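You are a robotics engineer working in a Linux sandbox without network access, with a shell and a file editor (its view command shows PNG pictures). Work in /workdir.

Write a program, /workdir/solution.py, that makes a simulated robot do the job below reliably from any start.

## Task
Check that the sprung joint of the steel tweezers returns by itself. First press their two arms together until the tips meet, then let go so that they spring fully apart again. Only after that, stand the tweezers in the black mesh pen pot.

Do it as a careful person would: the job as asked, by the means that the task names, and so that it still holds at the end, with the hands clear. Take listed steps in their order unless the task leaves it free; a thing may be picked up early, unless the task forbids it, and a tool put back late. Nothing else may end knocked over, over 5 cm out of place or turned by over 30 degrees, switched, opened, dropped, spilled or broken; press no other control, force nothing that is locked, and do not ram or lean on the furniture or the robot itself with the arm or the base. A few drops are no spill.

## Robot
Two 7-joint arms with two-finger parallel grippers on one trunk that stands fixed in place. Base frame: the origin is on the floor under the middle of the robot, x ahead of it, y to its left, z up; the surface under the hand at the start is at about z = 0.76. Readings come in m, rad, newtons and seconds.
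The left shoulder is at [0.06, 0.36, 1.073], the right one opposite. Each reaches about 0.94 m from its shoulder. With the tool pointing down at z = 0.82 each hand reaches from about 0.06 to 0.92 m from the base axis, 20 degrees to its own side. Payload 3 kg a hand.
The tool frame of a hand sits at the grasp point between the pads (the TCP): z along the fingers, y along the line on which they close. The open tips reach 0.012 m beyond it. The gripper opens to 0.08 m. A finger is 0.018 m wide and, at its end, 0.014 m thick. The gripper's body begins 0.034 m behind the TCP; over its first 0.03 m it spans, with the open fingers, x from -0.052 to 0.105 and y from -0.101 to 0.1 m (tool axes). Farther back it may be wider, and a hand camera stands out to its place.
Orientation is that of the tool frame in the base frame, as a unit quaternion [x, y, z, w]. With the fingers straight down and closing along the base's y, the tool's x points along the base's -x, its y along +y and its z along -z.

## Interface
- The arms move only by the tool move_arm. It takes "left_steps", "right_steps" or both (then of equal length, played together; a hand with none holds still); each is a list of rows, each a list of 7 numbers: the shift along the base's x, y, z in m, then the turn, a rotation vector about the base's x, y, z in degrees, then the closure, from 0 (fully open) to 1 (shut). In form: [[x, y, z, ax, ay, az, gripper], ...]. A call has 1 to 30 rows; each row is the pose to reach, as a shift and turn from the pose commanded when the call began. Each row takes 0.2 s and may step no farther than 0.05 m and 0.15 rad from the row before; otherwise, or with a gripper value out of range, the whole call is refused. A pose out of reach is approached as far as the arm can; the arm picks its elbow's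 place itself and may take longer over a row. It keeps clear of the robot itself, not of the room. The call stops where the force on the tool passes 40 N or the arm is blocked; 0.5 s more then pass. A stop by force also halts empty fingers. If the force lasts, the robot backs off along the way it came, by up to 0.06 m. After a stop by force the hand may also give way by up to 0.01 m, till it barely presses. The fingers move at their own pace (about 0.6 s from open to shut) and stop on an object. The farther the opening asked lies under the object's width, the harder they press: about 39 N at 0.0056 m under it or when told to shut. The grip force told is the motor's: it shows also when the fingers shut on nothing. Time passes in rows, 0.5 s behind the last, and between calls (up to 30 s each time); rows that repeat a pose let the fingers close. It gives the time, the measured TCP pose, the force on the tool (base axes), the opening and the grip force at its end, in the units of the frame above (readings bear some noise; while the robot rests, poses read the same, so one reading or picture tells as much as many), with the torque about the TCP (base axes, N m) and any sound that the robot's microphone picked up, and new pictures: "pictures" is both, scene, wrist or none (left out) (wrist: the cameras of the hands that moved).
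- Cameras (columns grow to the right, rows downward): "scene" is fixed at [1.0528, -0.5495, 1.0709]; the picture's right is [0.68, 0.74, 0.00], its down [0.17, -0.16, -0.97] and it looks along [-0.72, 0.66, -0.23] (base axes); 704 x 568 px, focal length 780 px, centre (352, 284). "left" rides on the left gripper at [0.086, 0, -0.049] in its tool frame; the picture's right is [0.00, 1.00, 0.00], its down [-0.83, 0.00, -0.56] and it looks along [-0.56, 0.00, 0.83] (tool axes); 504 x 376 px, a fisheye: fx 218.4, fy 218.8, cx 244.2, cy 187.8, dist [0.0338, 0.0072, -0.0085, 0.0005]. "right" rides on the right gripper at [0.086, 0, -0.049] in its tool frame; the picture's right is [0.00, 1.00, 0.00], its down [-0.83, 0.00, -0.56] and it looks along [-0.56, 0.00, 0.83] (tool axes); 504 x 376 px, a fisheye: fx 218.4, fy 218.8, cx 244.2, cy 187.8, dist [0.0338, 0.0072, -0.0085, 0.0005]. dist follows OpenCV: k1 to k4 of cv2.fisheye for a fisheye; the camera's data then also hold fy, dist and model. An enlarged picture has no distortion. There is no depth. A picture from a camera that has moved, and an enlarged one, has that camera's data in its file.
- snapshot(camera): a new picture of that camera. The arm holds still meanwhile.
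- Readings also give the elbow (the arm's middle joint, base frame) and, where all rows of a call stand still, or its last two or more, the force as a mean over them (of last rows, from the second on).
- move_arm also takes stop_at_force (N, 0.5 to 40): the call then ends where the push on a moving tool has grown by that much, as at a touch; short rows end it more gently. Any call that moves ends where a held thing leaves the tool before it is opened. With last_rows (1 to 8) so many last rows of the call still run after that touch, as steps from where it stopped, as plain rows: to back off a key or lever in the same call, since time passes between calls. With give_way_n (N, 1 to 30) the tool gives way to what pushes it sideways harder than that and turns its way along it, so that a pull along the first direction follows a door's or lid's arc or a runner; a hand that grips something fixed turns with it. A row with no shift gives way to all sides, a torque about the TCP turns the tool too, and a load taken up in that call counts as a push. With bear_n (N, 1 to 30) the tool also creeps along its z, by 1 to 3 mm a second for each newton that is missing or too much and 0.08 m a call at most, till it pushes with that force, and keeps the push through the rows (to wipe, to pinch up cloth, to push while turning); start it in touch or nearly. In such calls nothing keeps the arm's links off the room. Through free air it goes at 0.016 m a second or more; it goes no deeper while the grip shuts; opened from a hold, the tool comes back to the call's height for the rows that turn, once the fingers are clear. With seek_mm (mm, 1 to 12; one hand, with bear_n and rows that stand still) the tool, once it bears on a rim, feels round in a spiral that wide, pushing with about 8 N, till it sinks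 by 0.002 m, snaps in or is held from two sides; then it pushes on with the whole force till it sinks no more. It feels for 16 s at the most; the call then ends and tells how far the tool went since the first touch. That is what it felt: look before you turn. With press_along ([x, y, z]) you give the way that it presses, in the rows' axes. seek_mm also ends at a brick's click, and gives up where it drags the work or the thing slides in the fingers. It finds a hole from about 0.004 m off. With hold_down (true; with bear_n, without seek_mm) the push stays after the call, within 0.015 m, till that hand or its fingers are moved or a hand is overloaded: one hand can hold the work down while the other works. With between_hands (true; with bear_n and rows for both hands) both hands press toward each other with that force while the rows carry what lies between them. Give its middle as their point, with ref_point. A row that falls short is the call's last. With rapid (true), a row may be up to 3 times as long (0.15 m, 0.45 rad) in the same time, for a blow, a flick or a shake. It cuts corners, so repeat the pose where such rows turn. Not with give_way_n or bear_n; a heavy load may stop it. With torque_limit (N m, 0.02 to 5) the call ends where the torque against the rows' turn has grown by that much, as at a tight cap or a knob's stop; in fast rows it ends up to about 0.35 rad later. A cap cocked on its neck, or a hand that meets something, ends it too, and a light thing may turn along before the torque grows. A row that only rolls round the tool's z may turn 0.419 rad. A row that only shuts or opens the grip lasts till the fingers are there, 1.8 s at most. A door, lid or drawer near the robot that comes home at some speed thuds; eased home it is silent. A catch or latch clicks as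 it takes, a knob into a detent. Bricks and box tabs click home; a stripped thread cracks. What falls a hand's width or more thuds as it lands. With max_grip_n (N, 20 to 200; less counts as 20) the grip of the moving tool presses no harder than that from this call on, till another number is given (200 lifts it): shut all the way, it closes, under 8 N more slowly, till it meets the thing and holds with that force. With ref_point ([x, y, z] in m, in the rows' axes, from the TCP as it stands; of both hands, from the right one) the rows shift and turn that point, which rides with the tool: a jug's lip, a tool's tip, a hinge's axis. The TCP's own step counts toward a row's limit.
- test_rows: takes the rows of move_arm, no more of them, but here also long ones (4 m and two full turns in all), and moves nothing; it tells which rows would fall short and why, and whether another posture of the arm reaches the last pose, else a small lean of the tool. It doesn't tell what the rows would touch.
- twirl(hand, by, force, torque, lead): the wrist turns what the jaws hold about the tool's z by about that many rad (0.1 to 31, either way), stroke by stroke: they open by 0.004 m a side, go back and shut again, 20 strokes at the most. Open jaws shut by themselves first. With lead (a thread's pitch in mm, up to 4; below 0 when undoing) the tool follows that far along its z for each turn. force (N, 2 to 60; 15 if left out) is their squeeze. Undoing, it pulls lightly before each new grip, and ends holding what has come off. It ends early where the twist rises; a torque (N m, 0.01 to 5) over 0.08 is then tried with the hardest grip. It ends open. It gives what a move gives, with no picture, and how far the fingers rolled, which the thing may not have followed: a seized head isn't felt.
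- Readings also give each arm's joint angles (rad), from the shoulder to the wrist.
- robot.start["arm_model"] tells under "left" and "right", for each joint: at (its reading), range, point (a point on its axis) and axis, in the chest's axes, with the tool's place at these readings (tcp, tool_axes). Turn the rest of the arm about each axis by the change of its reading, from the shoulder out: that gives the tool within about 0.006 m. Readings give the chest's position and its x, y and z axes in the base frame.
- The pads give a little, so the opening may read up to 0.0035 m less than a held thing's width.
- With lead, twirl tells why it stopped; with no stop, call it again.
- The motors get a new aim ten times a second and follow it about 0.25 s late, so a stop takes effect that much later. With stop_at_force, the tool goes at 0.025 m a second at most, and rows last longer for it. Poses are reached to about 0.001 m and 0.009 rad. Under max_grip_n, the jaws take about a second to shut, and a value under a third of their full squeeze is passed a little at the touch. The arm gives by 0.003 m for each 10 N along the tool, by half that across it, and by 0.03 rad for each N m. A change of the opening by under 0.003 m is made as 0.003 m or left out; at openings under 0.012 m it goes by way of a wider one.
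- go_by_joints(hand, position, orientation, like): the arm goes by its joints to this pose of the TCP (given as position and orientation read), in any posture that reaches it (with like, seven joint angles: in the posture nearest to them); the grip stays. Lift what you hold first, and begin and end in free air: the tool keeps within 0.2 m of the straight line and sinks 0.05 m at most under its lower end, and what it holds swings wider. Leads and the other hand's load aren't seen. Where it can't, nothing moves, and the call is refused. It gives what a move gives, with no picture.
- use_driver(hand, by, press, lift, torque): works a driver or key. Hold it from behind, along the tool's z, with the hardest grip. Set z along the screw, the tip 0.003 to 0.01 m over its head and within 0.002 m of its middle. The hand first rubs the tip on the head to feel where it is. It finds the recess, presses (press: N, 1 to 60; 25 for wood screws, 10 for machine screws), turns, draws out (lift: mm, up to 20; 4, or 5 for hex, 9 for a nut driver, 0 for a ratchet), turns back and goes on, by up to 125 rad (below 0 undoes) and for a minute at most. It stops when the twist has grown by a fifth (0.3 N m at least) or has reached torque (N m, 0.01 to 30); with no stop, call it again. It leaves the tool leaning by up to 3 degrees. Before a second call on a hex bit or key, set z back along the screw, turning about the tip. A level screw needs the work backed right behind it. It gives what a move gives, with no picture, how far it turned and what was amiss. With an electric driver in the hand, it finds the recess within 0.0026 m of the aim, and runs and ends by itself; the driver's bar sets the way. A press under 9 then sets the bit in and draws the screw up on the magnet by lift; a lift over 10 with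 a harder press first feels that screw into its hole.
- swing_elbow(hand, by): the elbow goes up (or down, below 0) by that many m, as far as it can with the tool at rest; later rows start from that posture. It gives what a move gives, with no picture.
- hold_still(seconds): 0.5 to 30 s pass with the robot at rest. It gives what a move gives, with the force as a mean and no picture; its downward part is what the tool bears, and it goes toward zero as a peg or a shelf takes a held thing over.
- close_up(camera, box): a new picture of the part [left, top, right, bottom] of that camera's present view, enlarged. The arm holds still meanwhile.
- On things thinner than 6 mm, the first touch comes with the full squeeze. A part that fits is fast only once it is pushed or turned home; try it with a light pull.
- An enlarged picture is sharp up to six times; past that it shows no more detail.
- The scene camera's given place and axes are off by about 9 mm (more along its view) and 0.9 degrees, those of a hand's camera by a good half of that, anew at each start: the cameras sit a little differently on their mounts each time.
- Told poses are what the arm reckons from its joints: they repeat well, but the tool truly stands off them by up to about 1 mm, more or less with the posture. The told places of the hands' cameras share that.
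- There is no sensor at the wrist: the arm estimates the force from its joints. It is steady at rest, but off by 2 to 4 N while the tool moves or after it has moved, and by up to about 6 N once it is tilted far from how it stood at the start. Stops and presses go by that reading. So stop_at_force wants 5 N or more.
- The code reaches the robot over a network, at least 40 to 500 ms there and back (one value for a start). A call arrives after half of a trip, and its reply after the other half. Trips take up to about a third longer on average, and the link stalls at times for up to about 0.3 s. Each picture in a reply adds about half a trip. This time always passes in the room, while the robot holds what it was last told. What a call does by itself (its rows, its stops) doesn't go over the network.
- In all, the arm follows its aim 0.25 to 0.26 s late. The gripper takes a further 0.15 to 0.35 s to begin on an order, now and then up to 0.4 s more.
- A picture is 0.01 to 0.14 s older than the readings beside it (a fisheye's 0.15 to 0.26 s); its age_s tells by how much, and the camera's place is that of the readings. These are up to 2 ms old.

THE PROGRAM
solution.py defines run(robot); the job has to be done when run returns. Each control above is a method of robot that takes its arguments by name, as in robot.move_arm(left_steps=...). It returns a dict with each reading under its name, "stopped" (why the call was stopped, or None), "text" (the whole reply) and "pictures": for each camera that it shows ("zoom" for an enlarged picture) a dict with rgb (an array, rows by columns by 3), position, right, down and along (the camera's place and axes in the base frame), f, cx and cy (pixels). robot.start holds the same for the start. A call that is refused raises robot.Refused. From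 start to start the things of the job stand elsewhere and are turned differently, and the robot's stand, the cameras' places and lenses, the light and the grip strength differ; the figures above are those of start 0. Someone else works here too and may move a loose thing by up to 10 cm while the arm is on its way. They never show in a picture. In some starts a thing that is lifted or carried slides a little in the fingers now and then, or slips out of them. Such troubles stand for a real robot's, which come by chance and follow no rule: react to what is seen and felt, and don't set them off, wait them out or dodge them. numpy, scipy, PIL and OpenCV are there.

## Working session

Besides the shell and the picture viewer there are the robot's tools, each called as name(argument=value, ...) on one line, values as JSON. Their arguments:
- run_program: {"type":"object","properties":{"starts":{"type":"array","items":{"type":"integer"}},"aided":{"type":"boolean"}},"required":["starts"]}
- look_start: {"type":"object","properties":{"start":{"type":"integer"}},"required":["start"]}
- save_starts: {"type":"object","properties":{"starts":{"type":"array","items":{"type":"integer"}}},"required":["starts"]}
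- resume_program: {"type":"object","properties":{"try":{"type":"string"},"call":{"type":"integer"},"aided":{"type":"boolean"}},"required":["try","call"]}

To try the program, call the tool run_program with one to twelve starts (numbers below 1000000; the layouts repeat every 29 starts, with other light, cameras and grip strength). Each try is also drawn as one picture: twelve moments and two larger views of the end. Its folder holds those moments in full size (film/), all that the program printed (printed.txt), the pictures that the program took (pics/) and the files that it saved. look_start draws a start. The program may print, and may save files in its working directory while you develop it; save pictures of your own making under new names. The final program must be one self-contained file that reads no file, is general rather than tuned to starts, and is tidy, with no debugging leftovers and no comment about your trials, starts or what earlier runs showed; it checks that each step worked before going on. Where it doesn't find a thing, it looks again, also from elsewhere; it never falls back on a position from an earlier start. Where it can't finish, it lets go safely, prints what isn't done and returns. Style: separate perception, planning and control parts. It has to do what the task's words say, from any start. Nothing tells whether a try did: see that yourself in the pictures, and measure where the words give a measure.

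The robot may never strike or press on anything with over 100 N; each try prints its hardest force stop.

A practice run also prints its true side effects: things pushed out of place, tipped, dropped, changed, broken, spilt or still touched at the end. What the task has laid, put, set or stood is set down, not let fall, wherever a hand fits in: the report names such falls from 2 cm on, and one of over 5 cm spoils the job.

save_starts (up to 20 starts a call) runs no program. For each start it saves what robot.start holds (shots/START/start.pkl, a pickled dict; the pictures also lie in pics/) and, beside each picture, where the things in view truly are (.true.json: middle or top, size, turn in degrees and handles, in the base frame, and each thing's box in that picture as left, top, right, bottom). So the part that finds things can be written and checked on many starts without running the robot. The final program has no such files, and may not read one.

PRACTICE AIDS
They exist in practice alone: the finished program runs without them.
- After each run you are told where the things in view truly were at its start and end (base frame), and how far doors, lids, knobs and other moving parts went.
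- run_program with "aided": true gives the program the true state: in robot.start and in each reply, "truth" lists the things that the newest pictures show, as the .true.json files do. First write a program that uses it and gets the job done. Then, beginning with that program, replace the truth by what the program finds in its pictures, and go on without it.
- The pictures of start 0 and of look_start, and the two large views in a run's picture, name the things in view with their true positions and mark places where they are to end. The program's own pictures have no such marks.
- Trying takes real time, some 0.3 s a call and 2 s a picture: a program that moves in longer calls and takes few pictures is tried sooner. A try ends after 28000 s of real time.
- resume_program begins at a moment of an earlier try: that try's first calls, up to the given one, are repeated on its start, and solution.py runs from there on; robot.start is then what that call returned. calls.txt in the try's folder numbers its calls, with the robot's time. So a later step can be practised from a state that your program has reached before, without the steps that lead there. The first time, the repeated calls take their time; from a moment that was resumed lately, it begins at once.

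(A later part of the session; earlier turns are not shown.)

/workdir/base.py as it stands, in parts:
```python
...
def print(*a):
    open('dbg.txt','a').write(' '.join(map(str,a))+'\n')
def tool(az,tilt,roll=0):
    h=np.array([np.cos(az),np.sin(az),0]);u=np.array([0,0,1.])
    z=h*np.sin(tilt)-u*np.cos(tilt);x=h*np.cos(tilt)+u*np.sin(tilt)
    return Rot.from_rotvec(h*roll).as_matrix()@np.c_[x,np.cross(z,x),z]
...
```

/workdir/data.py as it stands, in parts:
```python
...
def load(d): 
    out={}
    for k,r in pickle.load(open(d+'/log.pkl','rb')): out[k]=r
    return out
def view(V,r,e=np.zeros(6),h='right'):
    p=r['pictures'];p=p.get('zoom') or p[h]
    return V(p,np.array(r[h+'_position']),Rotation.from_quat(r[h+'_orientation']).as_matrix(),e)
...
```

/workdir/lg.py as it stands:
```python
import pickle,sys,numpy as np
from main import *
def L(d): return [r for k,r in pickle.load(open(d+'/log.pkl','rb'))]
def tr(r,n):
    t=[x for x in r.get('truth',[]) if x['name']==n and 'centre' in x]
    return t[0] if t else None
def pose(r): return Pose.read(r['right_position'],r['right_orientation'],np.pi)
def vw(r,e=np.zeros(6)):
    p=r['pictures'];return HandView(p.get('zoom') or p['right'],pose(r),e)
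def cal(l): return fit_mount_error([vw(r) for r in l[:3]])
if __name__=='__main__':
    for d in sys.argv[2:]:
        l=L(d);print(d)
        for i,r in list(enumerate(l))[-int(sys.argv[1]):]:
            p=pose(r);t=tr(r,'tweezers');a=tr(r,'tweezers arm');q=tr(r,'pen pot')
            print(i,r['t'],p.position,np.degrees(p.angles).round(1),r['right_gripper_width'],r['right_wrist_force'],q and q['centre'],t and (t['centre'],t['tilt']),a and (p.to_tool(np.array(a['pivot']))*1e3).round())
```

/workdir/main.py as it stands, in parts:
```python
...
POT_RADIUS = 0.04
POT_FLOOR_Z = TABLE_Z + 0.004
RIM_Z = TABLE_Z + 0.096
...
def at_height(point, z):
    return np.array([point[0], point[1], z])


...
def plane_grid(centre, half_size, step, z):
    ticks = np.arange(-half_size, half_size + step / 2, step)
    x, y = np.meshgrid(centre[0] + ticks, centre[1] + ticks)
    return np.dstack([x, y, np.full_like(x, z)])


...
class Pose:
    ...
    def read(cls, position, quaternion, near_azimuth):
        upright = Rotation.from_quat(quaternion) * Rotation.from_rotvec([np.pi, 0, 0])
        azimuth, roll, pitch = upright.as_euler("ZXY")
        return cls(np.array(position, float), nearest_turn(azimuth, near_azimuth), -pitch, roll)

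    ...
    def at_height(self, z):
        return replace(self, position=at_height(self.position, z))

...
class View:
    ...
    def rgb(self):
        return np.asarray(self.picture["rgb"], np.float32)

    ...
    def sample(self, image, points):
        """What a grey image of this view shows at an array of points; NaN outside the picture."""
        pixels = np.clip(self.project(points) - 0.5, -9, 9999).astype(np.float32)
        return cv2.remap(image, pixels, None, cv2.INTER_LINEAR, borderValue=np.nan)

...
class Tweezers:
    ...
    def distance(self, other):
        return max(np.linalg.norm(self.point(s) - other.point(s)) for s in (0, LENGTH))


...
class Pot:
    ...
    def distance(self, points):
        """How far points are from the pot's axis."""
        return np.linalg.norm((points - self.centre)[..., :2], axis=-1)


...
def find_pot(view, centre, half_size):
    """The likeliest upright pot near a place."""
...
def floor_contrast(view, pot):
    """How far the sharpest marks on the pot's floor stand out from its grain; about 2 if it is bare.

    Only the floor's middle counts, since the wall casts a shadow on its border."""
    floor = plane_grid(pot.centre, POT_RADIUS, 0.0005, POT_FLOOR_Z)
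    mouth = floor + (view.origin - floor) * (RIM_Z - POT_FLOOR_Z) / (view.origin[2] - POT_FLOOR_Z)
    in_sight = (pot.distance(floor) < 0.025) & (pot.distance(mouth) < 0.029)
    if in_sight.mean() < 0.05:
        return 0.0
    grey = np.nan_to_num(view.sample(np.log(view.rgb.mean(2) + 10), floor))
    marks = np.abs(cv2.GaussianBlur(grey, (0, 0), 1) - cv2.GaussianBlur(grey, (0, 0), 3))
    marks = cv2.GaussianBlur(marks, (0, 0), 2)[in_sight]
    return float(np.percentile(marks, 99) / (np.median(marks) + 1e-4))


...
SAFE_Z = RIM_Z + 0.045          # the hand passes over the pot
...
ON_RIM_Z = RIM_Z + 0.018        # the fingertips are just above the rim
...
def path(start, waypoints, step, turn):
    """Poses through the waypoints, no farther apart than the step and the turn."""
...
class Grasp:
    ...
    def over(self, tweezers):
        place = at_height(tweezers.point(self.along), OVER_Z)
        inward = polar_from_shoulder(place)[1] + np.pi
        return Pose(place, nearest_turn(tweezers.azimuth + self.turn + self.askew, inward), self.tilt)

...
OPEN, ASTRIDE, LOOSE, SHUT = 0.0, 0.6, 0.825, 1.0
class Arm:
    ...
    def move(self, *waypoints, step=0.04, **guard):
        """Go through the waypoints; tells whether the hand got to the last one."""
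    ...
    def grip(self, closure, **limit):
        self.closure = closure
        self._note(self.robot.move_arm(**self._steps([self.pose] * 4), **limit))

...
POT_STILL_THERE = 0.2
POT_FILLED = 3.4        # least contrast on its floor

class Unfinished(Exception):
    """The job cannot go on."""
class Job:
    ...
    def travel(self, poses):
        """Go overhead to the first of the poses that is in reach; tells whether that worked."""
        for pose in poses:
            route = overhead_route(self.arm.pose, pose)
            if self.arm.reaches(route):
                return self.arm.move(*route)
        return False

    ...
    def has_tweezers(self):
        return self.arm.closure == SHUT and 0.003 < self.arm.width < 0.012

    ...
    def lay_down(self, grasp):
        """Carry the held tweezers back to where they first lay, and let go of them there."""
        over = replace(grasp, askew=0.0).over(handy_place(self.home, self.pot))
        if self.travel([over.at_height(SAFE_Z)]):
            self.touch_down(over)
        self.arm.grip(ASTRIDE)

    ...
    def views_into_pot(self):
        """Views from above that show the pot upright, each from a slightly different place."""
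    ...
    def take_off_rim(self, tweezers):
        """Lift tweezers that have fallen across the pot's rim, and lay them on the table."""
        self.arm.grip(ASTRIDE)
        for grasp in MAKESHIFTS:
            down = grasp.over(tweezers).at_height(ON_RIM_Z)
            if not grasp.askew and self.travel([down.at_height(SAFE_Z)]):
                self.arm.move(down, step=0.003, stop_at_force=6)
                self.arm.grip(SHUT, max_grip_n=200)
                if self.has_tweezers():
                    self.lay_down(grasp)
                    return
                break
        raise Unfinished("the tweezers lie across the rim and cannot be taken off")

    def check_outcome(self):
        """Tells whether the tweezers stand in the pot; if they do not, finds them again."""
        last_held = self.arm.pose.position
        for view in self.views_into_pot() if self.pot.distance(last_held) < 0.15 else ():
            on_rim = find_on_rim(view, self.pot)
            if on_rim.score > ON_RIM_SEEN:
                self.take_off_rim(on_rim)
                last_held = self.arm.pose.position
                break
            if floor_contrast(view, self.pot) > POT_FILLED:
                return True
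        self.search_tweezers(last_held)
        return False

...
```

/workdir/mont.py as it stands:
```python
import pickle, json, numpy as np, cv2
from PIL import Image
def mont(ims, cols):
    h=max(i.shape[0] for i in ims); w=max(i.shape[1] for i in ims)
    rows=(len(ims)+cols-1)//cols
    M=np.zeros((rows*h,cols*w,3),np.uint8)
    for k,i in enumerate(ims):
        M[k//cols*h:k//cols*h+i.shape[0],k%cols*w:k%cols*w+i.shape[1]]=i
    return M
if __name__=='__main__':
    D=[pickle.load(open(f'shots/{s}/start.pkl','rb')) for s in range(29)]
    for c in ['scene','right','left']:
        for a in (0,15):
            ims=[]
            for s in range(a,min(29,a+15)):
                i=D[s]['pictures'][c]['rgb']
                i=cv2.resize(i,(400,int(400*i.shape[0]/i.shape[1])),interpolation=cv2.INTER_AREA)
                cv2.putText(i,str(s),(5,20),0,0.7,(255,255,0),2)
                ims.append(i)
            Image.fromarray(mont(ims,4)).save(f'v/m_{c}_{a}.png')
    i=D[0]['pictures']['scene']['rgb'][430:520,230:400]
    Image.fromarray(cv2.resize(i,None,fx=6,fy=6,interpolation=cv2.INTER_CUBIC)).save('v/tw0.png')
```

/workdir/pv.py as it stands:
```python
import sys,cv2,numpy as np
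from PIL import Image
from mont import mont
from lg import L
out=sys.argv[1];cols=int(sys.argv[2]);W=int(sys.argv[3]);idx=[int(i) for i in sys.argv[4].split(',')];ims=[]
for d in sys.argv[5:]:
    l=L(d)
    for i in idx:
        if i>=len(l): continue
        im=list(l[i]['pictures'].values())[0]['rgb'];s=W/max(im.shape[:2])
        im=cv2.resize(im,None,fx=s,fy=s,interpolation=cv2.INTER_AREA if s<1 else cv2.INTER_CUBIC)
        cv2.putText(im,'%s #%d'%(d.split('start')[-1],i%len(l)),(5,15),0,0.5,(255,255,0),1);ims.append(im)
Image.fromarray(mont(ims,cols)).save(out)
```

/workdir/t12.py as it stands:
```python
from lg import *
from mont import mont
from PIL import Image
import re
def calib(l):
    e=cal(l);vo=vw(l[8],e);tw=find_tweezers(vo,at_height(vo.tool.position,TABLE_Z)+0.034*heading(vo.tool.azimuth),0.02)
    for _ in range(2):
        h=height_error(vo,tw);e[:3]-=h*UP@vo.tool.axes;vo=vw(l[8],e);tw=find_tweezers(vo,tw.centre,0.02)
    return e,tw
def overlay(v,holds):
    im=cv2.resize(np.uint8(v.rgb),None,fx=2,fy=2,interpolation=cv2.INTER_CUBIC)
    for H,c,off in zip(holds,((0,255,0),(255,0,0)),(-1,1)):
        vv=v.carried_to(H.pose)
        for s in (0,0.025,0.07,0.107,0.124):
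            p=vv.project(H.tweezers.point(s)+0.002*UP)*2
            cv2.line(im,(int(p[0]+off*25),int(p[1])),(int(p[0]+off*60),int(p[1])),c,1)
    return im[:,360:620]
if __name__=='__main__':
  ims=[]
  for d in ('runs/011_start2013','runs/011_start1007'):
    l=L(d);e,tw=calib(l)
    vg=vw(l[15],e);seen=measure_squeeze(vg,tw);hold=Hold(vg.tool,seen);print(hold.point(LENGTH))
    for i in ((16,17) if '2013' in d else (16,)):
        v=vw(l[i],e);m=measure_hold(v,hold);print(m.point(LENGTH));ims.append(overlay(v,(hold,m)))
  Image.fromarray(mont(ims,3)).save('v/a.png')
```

run_program(starts=[6,28,3,9,17], aided=true)

```text
start 6: the program ran to its end; ended at 225 s after 225 calls; force stops 0; side effects: none; picture: runs/020_start6/film.png
truly, at the start (base frame, m): tweezers arm middle [0.641, -0.066, 0.767], turned to -0.0 degrees (shut 0.0, open 4.0); tweezers middle [0.634, -0.056, 0.767], turned 0.0 degrees; pen pot top [0.572, 0.258, 0.764], turned 48.0 degrees; pen pot middle [0.572, 0.258, 0.809], turned 48.0 degrees; plywood disc middle [0.6, -0.25, 0.763], turned -50.0 degrees; hard rubber glue board middle [0.64, -0.06, 0.761], turned -88.0 degrees; plywood disc middle [0.73, -0.25, 0.763], turned -90.0 degrees; plastic grass tuft middle [0.727, 0.083, 0.769], turned -102.0 degrees; bulb tester switch middle [0.844, -0.24, 0.785], turned to -11.0 degrees (shut -11.0, open 11.0)
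truly, at the end (base frame, m): tweezers arm middle [0.567, 0.259, 0.824], turned to -0.0 degrees (shut 0.0, open 4.0); tweezers middle [0.57, 0.25, 0.816], turned 76.0 degrees; pen pot top [0.573, 0.259, 0.764], turned 49.0 degrees
truly, parts that move: tweezers arm turns from 0 (shut) to 4 (open) degrees: -0 at the start, -0 to 4.1 on the way, -0 at the end; bulb tester switch turns from -11 (shut) to 11 (open) degrees: -11 at the start, -11 to -11 on the way, -11 at the end; glue stick in the gun slides from 0 (shut) to 45 (open) mm: -0 at the start, -0 to -0 on the way, -0 at the end; glue gun trigger turns from 0 (shut) to 20 (open) degrees: -0 at the start, -0 to -0 on the way, -0 at the end; glue gun switch slides from 0 (shut) to 6 (open) mm: -0 at the start, -0 to -0 on the way, -0 at the end; socket box switch turns from -11 (shut) to 11 (open) degrees: 11 at the start, 11 to 11 on the way, 11 at the end
Not done: stand the tweezers in the pot (the tweezers cannot be found).

start 28: the program ran to its end; ended at 102 s after 68 calls; force stops 0; side effects: none; picture: runs/020_start28/film.png
truly, at the start (base frame, m): tweezers arm middle [0.591, -0.066, 0.767], turned to -0.0 degrees (shut 0.0, open 4.0); tweezers middle [0.584, -0.056, 0.767], turned 0.0 degrees; pen pot top [0.529, 0.224, 0.764], turned 146.0 degrees; plywood disc middle [0.55, -0.25, 0.763], turned -50.0 degrees; pen pot middle [0.529, 0.224, 0.809], turned 146.0 degrees; plywood disc middle [0.68, -0.25, 0.763], turned -90.0 degrees; hard rubber glue board middle [0.59, -0.06, 0.761], turned -88.0 degrees; plastic grass tuft middle [0.677, 0.083, 0.769], turned -102.0 degrees; glue gun switch middle [0.765, 0.108, 0.788], slid to -0.0 (shut 0.0, open 0.006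); bulb tester switch middle [0.794, -0.24, 0.785], turned to -11.0 degrees (shut -11.0, open 11.0); glue gun trigger middle [0.806, 0.129, 0.776], turned to -0.0 degrees (shut 0.0, open 20.0); glue gun middle [0.796, 0.12, 0.776], turned -90.0 degrees; glue gun cord middle [0.829, 0.128, 0.774]; glue stick in the gun middle [0.824, 0.055, 0.774], slid to -0.0 (shut 0.0, open 0.045); wide craft stick middle [0.614, 0.613, 0.761], turned -23.0 degrees
truly, at the end (base frame, m): tweezers arm middle [0.523, 0.229, 0.815], turned to -0.0 degrees (shut 0.0, open 4.0); tweezers middle [0.517, 0.22, 0.819], turned 69.0 degrees; pen pot top [0.529, 0.224, 0.764], turned 146.0 degrees; pen pot middle [0.529, 0.224, 0.809], turned 146.0 degrees; wood chip middle [0.628, 0.292, 0.761], turned -90.0 degrees; wood chip middle [0.672, 0.276, 0.761], turned -90.0 degrees; wood chip middle [0.686, 0.277, 0.761], turned -90.0 degrees; plastic grass tuft middle [0.677, 0.083, 0.769], turned -102.0 degrees; glue gun switch middle [0.765, 0.108, 0.788], slid to -0.0 (shut 0.0, open 0.006); glue gun trigger middle [0.806, 0.129, 0.776], turned to -0.0 degrees (shut 0.0, open 20.0); hard rubber glue board middle [0.59, -0.06, 0.761], turned -88.0 degrees; glue gun middle [0.796, 0.12, 0.776], turned -90.0 degrees; glue gun cord middle [0.829, 0.128, 0.774]; glue stick in the gun middle [0.824, 0.055, 0.774], slid to -0.0 (shut 0.0, open 0.045); wide craft stick middle [0.614, 0.613, 0.761], turned -23.0 degrees
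truly, parts that move: tweezers arm turns from 0 (shut) to 4 (open) degrees: -0 at the start, -0 to 4.1 on the way, -0 at the end; glue gun switch slides from 0 (shut) to 6 (open) mm: -0 at the start, -0 to -0 on the way, -0 at the end; bulb tester switch turns from -11 (shut) to 11 (open) degrees: -11 at the start, -11 to -11 on the way, -11 at the end; glue gun trigger turns from 0 (shut) to 20 (open) degrees: -0 at the start, -0 to -0 on the way, -0 at the end; glue stick in the gun slides from 0 (shut) to 45 (open) mm: -0 at the start, -0 to -0 on the way, -0 at the end; socket box switch turns from -11 (shut) to 11 (open) degrees: 11 at the start, 11 to 11 on the way, 11 at the end
Done: the tips met and sprang apart, and the tweezers stand in the pot.

start 3: the program ran to its end; ended at 374 s after 231 calls; force stops 0; side effects: none; picture: runs/020_start3/film.png
truly, at the start (base frame, m): tweezers arm middle [0.641, -0.116, 0.767], turned to -0.0 degrees (shut 0.0, open 4.0); tweezers middle [0.634, -0.106, 0.767], turned 0.0 degrees; pen pot top [0.443, 0.044, 0.764], turned -95.0 degrees; pen pot middle [0.443, 0.044, 0.809], turned -95.0 degrees; plywood disc middle [0.6, -0.3, 0.763], turned -50.0 degrees; plastic grass tuft middle [0.727, 0.033, 0.769], turned -102.0 degrees; plywood disc middle [0.73, -0.3, 0.763], turned -90.0 degrees; hard rubber glue board middle [0.64, -0.11, 0.761], turned -88.0 degrees; bulb tester switch middle [0.845, -0.29, 0.785], turned to -11.0 degrees (shut -11.0, open 11.0)
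truly, at the end (base frame, m): tweezers arm middle [0.438, 0.053, 0.825], turned to -0.0 degrees (shut 0.0, open 4.0); tweezers middle [0.432, 0.045, 0.819], turned 28.0 degrees; pen pot top [0.445, 0.042, 0.764], turned -93.0 degrees; pen pot middle [0.445, 0.042, 0.809], turned -93.0 degrees; hard rubber glue board middle [0.64, -0.11, 0.761], turned -88.0 degrees; plastic grass tuft middle [0.727, 0.033, 0.769], turned -102.0 degrees
truly, parts that move: tweezers arm turns from 0 (shut) to 4 (open) degrees: -0 at the start, -0 to 4.1 on the way, -0 at the end; bulb tester switch turns from -11 (shut) to 11 (open) degrees: -11 at the start, -11 to -11 on the way, -11 at the end; glue stick in the gun slides from 0 (shut) to 45 (open) mm: -0 at the start, -0 to -0 on the way, -0 at the end; glue gun trigger turns from 0 (shut) to 20 (open) degrees: -0 at the start, -0 to -0 on the way, -0 at the end; glue gun switch slides from 0 (shut) to 6 (open) mm: -0 at the start, -0 to -0 on the way, -0 at the end; socket box switch turns from -11 (shut) to 11 (open) degrees: 11 at the start, 11 to 11 on the way, 11 at the end
Done: the tips met and sprang apart, and the tweezers stand in the pot.

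start 9: the program ran to its end; ended at 258 s after 193 calls; force stops 0; side effects: none; picture: runs/020_start9/film.png
truly, at the start (base frame, m): tweezers arm middle [0.641, -0.116, 0.767], turned to -0.0 degrees (shut 0.0, open 4.0); tweezers middle [0.634, -0.106, 0.767], turned 0.0 degrees; pen pot top [0.5, 0.059, 0.764], turned 176.0 degrees; plastic grass tuft middle [0.727, 0.033, 0.769], turned -102.0 degrees; glue gun switch middle [0.815, 0.058, 0.788], slid to -0.0 (shut 0.0, open 0.006); pen pot middle [0.5, 0.059, 0.809], turned 176.0 degrees; glue gun trigger middle [0.856, 0.079, 0.776], turned to -0.0 degrees (shut 0.0, open 20.0); plywood disc middle [0.6, -0.3, 0.763], turned -50.0 degrees; glue gun middle [0.846, 0.07, 0.776], turned -90.0 degrees; glue gun cord middle [0.879, 0.078, 0.774]; glue stick in the gun middle [0.874, 0.005, 0.774], slid to -0.0 (shut 0.0, open 0.045); hard rubber glue board middle [0.64, -0.11, 0.761], turned -88.0 degrees; plywood disc middle [0.73, -0.3, 0.763], turned -90.0 degrees
truly, at the end (base frame, m): tweezers arm middle [0.505, 0.063, 0.823], turned to -0.0 degrees (shut 0.0, open 4.0); tweezers middle [0.496, 0.066, 0.816], turned -59.0 degrees; pen pot top [0.5, 0.059, 0.764], turned 176.0 degrees; pen pot middle [0.5, 0.059, 0.809], turned 176.0 degrees; plastic grass tuft middle [0.727, 0.033, 0.769], turned -102.0 degrees; hard rubber glue board middle [0.64, -0.11, 0.761], turned -88.0 degrees; glue gun switch middle [0.815, 0.058, 0.788], slid to -0.0 (shut 0.0, open 0.006); glue gun trigger middle [0.856, 0.079, 0.776], turned to -0.0 degrees (shut 0.0, open 20.0)
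truly, parts that move: tweezers arm turns from 0 (shut) to 4 (open) degrees: -0 at the start, -0 to 4.1 on the way, -0 at the end; glue gun switch slides from 0 (shut) to 6 (open) mm: -0 at the start, -0 to -0 on the way, -0 at the end; glue gun trigger turns from 0 (shut) to 20 (open) degrees: -0 at the start, -0 to -0 on the way, -0 at the end; glue stick in the gun slides from 0 (shut) to 45 (open) mm: -0 at the start, -0 to -0 on the way, -0 at the end; bulb tester switch turns from -11 (shut) to 11 (open) degrees: -11 at the start, -11 to -11 on the way, -11 at the end
Done: the tips met and sprang apart, and the tweezers stand in the pot.

start 17: the program ran to its end; ended at 288 s after 163 calls; force stops 0; side effects: none; picture: runs/020_start17/film.png
truly, at the start (base frame, m): tweezers arm middle [0.591, -0.166, 0.767], turned to -0.0 degrees (shut 0.0, open 4.0); tweezers middle [0.584, -0.156, 0.767], turned 0.0 degrees; pen pot top [0.276, 0.044, 0.764], turned -132.0 degrees; plywood disc middle [0.55, -0.35, 0.763], turned -50.0 degrees; hard rubber glue board middle [0.59, -0.16, 0.761], turned -88.0 degrees; plywood disc middle [0.68, -0.35, 0.763], turned -90.0 degrees; plastic grass tuft middle [0.677, -0.017, 0.769], turned -102.0 degrees; pen pot middle [0.276, 0.044, 0.809], turned -132.0 degrees; glue gun trigger middle [0.806, 0.029, 0.776], turned to -0.0 degrees (shut 0.0, open 20.0); bulb tester switch middle [0.794, -0.34, 0.785], turned to -11.0 degrees (shut -11.0, open 11.0); glue gun middle [0.796, 0.02, 0.776], turned -90.0 degrees; glue gun cord middle [0.829, 0.028, 0.774]; glue stick in the gun middle [0.824, -0.045, 0.774], slid to -0.0 (shut 0.0, open 0.045)
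truly, at the end (base frame, m): tweezers arm middle [0.26, 0.048, 0.835], turned to -0.0 degrees (shut 0.0, open 4.0); tweezers middle [0.256, 0.048, 0.824], turned -10.0 degrees; pen pot top [0.276, 0.044, 0.764], turned -132.0 degrees; pen pot middle [0.276, 0.044, 0.809], turned -132.0 degrees
truly, parts that move: tweezers arm turns from 0 (shut) to 4 (open) degrees: -0 at the start, -0 to 4.1 on the way, -0 at the end; glue gun trigger turns from 0 (shut) to 20 (open) degrees: -0 at the start, -0 to -0 on the way, -0 at the end; bulb tester switch turns from -11 (shut) to 11 (open) degrees: -11 at the start, -11 to -11 on the way, -11 at the end; glue stick in the gun slides from 0 (shut) to 45 (open) mm: -0 at the start, -0 to -0 on the way, -0 at the end; socket box switch turns from -11 (shut) to 11 (open) degrees: 11 at the start, 11 to 11 on the way, 11 at the end; glue gun switch slides from 0 (shut) to 6 (open) mm: -0 at the start, -0 to -0 on the way, -0 at the end
Done: the tips met and sprang apart, and the tweezers stand in the pot.
```

```bash
cd /workdir && sed -n '/ aim_at_pot$/,$p' runs/020_start6/dbg.txt | grep -v " test " | cut -c1-130 | head -22; python3 pv.py v/a.png 3 450 18,19,20 runs/020_start6; python3 -c "
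from lg import *
l=L('runs/020_start6')
for i in (18,19,20): v=vw(l[i]);print(v.origin,np.degrees(v.tool.angles))"
```

```text
  83.9 aim_at_pot
  83.9 TROUBLE slip at [0.6046, 0.2986, 0.9622]
  93.3       stop 64 lost [0.6046, 0.2986, 0.9622] 0.0
  93.3 aim_at_pot -> False
  94.2       text ar as the arm can: row 1 (row 1: the arm is stretched; short by 0.019 m and 0.0 rad) | right joints allow a turn
  94.2 check_outcome
  94.2 views_into_pot
  94.2 views_into_pot -> <generator object Job.views_into_pot at 0x7fe224794f40>
  96.4       truth tw [0.57, 0.25, 0.816] 76.0 124
  96.4     find_pot POT([574.  259.8] sc0.73) 0.1s pic 18
  96.4     find_tweezers TW([542.2 262.3] az327.8 lie0 sc0.24 sq0.00) 0.4s pic 18
  96.4     floor_contrast 2.034 0.0s pic 18
  99.8     find_pot POT([571.7 259.5] sc0.68) 0.1s pic 19
  99.8     find_tweezers TW([577.2 179. ] az112.0 lie1 sc0.22 sq0.00) 0.4s pic 19
  99.8     floor_contrast 0.000 0.0s pic 19
 102.8     find_pot POT([572.7 257. ] sc0.79) 0.1s pic 20
 102.8     find_tweezers TW([525.3 255.5] az315.0 lie0 sc0.20 sq0.00) 0.4s pic 20
 102.8     floor_contrast 2.063 0.0s pic 20
 102.8 search_tweezers [604.6 298.6 962.2]
 106.7     find_tweezers TW([579.4 350.2] az286.0 lie0 sc0.43 sq0.00) 1.0s pic 21
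 110.6     find_tweezers TW([641.9 223.9] az143.8 lie0 sc0.36 sq0.00) 1.1s pic 22
 117.3     find_tweezers TW([617.3 256.4] az148.5 lie0 sc0.32 sq0.00) 1.0s pic 23
[0.5104 0.1852 1.0518] [ 2.29798357e+02  1.03945968e-01 -4.82483111e-02]
[0.4966 0.1354 1.0065] [ 2.30129836e+02 -1.52167193e+01  1.28298926e-02]
[0.484  0.1841 1.0516] [ 2.30054484e+02  5.53608263e-02 -1.52327854e-01]
```

View /workdir/v/a.png

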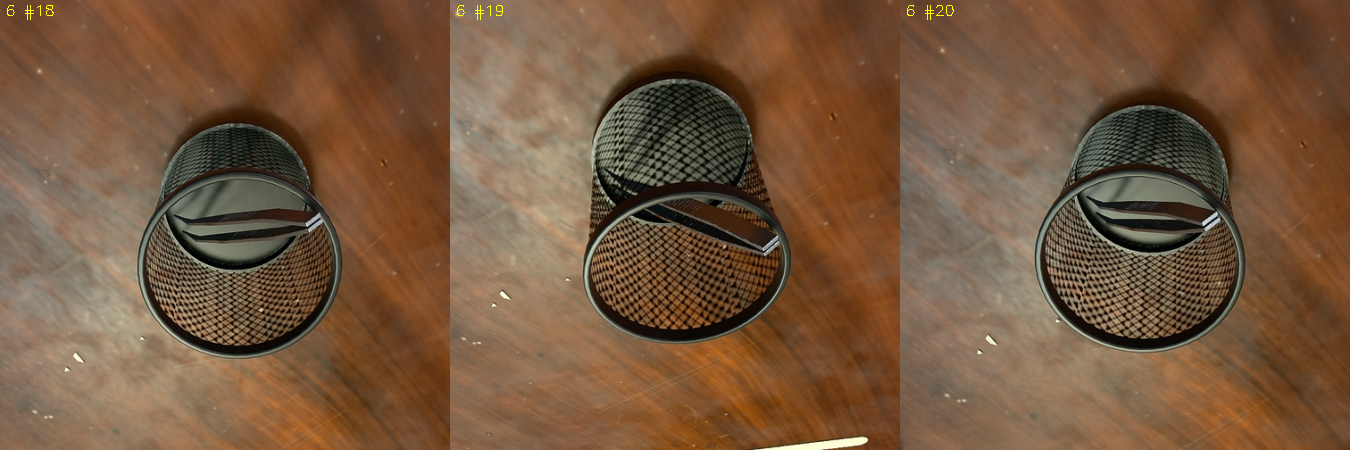

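```bash
cd /workdir && cat > t24.py <<'E'
from t12 import *
import pickle,glob,re,os
if not os.path.exists('finals3.pkl'):
    D=[(d,[v],Pot(p.centre,p.score),f if f is not None else d[-10:] not in('12_start18','12_start24')) for d,V,p,f in pickle.load(open('finals2.pkl','rb')) for v in V]
    for d in sorted(glob.glob('runs/018_start*')+glob.glob('runs/020_start*')):
        l=L(d);e=calib(l)[0]
        for m in re.finditer(r'floor_contrast \S+ \S+ pic (\d+)',open(d+'/dbg.txt').read()):
            i=int(m.group(1));v=vw(l[i],e);q=tr(l[i],'pen pot');t=tr(l[i],'tweezers')
            if t and t['centre'][2]>0.85: continue
            pot=find_pot(v,np.array(q['centre']),0.02)
            D.append((d+'#%d'%i,[v],pot,bool(t and t['centre'][2]>0.8)))
    pickle.dump(D,open('finals3.pkl','wb'))
D=pickle.load(open('finals3.pkl','rb'))
def fc(view,pot):
    floor = plane_grid(pot.centre, POT_RADIUS, 0.0005, POT_FLOOR_Z)
    mouth = floor + (view.origin - floor) * (RIM_Z - POT_FLOOR_Z) / (view.origin[2] - POT_FLOOR_Z)
    m=(pot.distance(floor)<0.025)&(pot.distance(mouth)<0.029)
    if m.mean() < 0.05: return None
    grey = np.nan_to_num(view.sample(np.log(view.rgb.mean(2) + 10), floor))
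    marks = np.abs(cv2.GaussianBlur(grey, (0, 0), 1) - cv2.GaussianBlur(grey, (0, 0), 3))
    marks = cv2.GaussianBlur(marks, (0, 0), 2)[m]
    p=np.percentile(marks,[5,15,50,99]);return p[3]*1000,p[3]/p[2],p[3]/p[1],p[3]/p[0]
R=[(d,f,fc(V[0],p)) for d,V,p,f in D];R=[r for r in R if r[2]]
for k,n in enumerate(['abs','/50','/15','/5']):
    print(n,'empty',np.round(sorted(r[2][k] for r in R if not r[1])[-8:],1),'full',np.round(sorted(r[2][k] for r in R if r[1])[:12],1))
print(sum(r[1] for r in R),len(R))
E
python3 t24.py
```

```text
abs empty [24.3 24.6 24.9 25.1 25.2 25.2 25.8 28.7] full [46.6 47.1 54.6 59.8 61.2 64.8 70.9 72.2 86.1 86.7 91.1 92.6]
/50 empty [2.5 2.5 2.5 2.5 2.5 2.6 2.6 2.7] full [2.1 2.2 2.7 2.8 2.9 3.5 3.7 4.3 4.7 4.7 4.7 4.8]
/15 empty [3.5 3.5 3.6 3.7 3.7 3.8 3.9 3.9] full [3.5 4.4 4.4 5.  5.6 5.9 6.4 6.5 6.8 7.3 7.8 8.1]
/5 empty [4.3 4.3 4.4 4.5 4.5 4.6 4.7 4.7] full [ 5.3  5.5  6.1  6.1  6.9  7.8  7.9  8.2  8.9  9.7  9.9 10. ]
55 122
```

```bash
cd /workdir && python3 - <<'E'
s=open('main.py').read()
def rep(a,b):
    global s
    assert s.count(a)==1,a
    s=s.replace(a,b)
rep('''    """How far the sharpest marks on the pot's floor stand out from its grain; about 2 if it is bare.
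''','''    """The contrast of the sharpest marks on the pot's floor, which is plain while the pot is empty.
''')
rep('''    marks = cv2.GaussianBlur(marks, (0, 0), 2)[in_sight]
    return float(np.percentile(marks, 99) / (np.median(marks) + 1e-4))
''','''    return float(np.percentile(cv2.GaussianBlur(marks, (0, 0), 2)[in_sight], 99))
''')
rep("POT_FILLED = 3.4        #","POT_FILLED = 0.04       #")
open('main.py','w').write(s)
E
python3 -m pyflakes main.py 2>&1 | head; sed -n '/^class Job/,$p' main.py | sed -n '/def fetch/,/def come_over/p'; grep -n "^[A-Z_, ]* = " main.py | sed 's/ = .*//; s/.*://' | tr ',' '\n' | while read n; do c=$(grep -cw "$n" main.py); [ $c -lt 2 ] && echo unused $n; done; grep -o "def [a-z_]*" main.py | cut -c5- | while read n; do c=$(grep -cw "$n" main.py); [ $c -lt 2 ] && echo unused $n; done; wc -l main.py
```

```text
python3.13: No module named pyflakes
    def fetch(self):
        """Move tweezers that lie awkwardly to a handy place; a pot that is in the way goes aside meanwhile."""
        pot_place = self.pot.centre
        crowded = not any(map(self.can_take, MAKESHIFTS))
        if crowded and self.pot.distance(self.tweezers.centre) < 0.15:
            self.slide_pot(places_aside(self.pot, self.tweezers))
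            self.search_tweezers(self.tweezers.centre)
        grasp = next(filter(self.can_take, MAKESHIFTS), None)
        if grasp and self.travel([grasp.over(self.tweezers).at_height(SAFE_Z)]):
            self.touch_down(grasp.over(self.tweezers))
            self.arm.grip(SHUT, max_grip_n=200)
            if self.has_tweezers():
                self.lay_down(grasp)
            self.arm.grip(ASTRIDE)
        last_held = self.arm.pose.position
        if self.pot.distance(pot_place) > 0.01:
            self.slide_pot([pot_place])
        if grasp is None:
            raise Unfinished("the tweezers lie where the hand cannot take them")
        self.search_tweezers(last_held)

    def come_over(self, grasp):
1052 main.py
```

```bash
cd /workdir && python3 - <<'E'
s=open('main.py').read()
def rep(a,b):
    global s
    assert s.count(a)==1,a
    s=s.replace(a,b)
rep('''            down = grasp.over(tweezers).at_height(ON_RIM_Z)
            if not grasp.askew and self.travel([down.at_height(SAFE_Z)]):
                self.arm.move(down, step=0.003, stop_at_force=6)
                self.arm.grip(SHUT, max_grip_n=200)
                if self.has_tweezers():
                    self.lay_down(grasp)
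                    return
                break
        raise Unfinished("the tweezers lie across the rim and cannot be taken off")
''','''            over = grasp.over(tweezers).at_height(SAFE_Z)
            if not grasp.askew and self.travel([over]):
                self.arm.move(over.at_height(ON_RIM_Z), step=0.003, stop_at_force=6)
                self.arm.grip(SHUT, max_grip_n=200)
                break
        if not self.has_tweezers():
            raise Unfinished("the tweezers lie across the rim and cannot be taken off")
        self.lay_down(grasp)
''')
rep('''        for view in self.views_into_pot() if self.pot.distance(last_held) < 0.15 else ():
''','''        views = self.views_into_pot() if self.pot.distance(last_held) < 0.15 else []
        for view in views:
''')
open('main.py','w').write(s)
E
cp main.py main_v5.py; cp main.py solution.py; python3 -c "import solution"; grep -n "open(\|pickle\|truth\|import " solution.py
```

```text
6:from contextlib import suppress
7:from copy import copy
8:from dataclasses import dataclass, replace
9:from itertools import combinations, product
11:import cv2
12:import numpy as np
13:from scipy.optimize import least_squares
14:from scipy.spatial.transform import Rotation
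```

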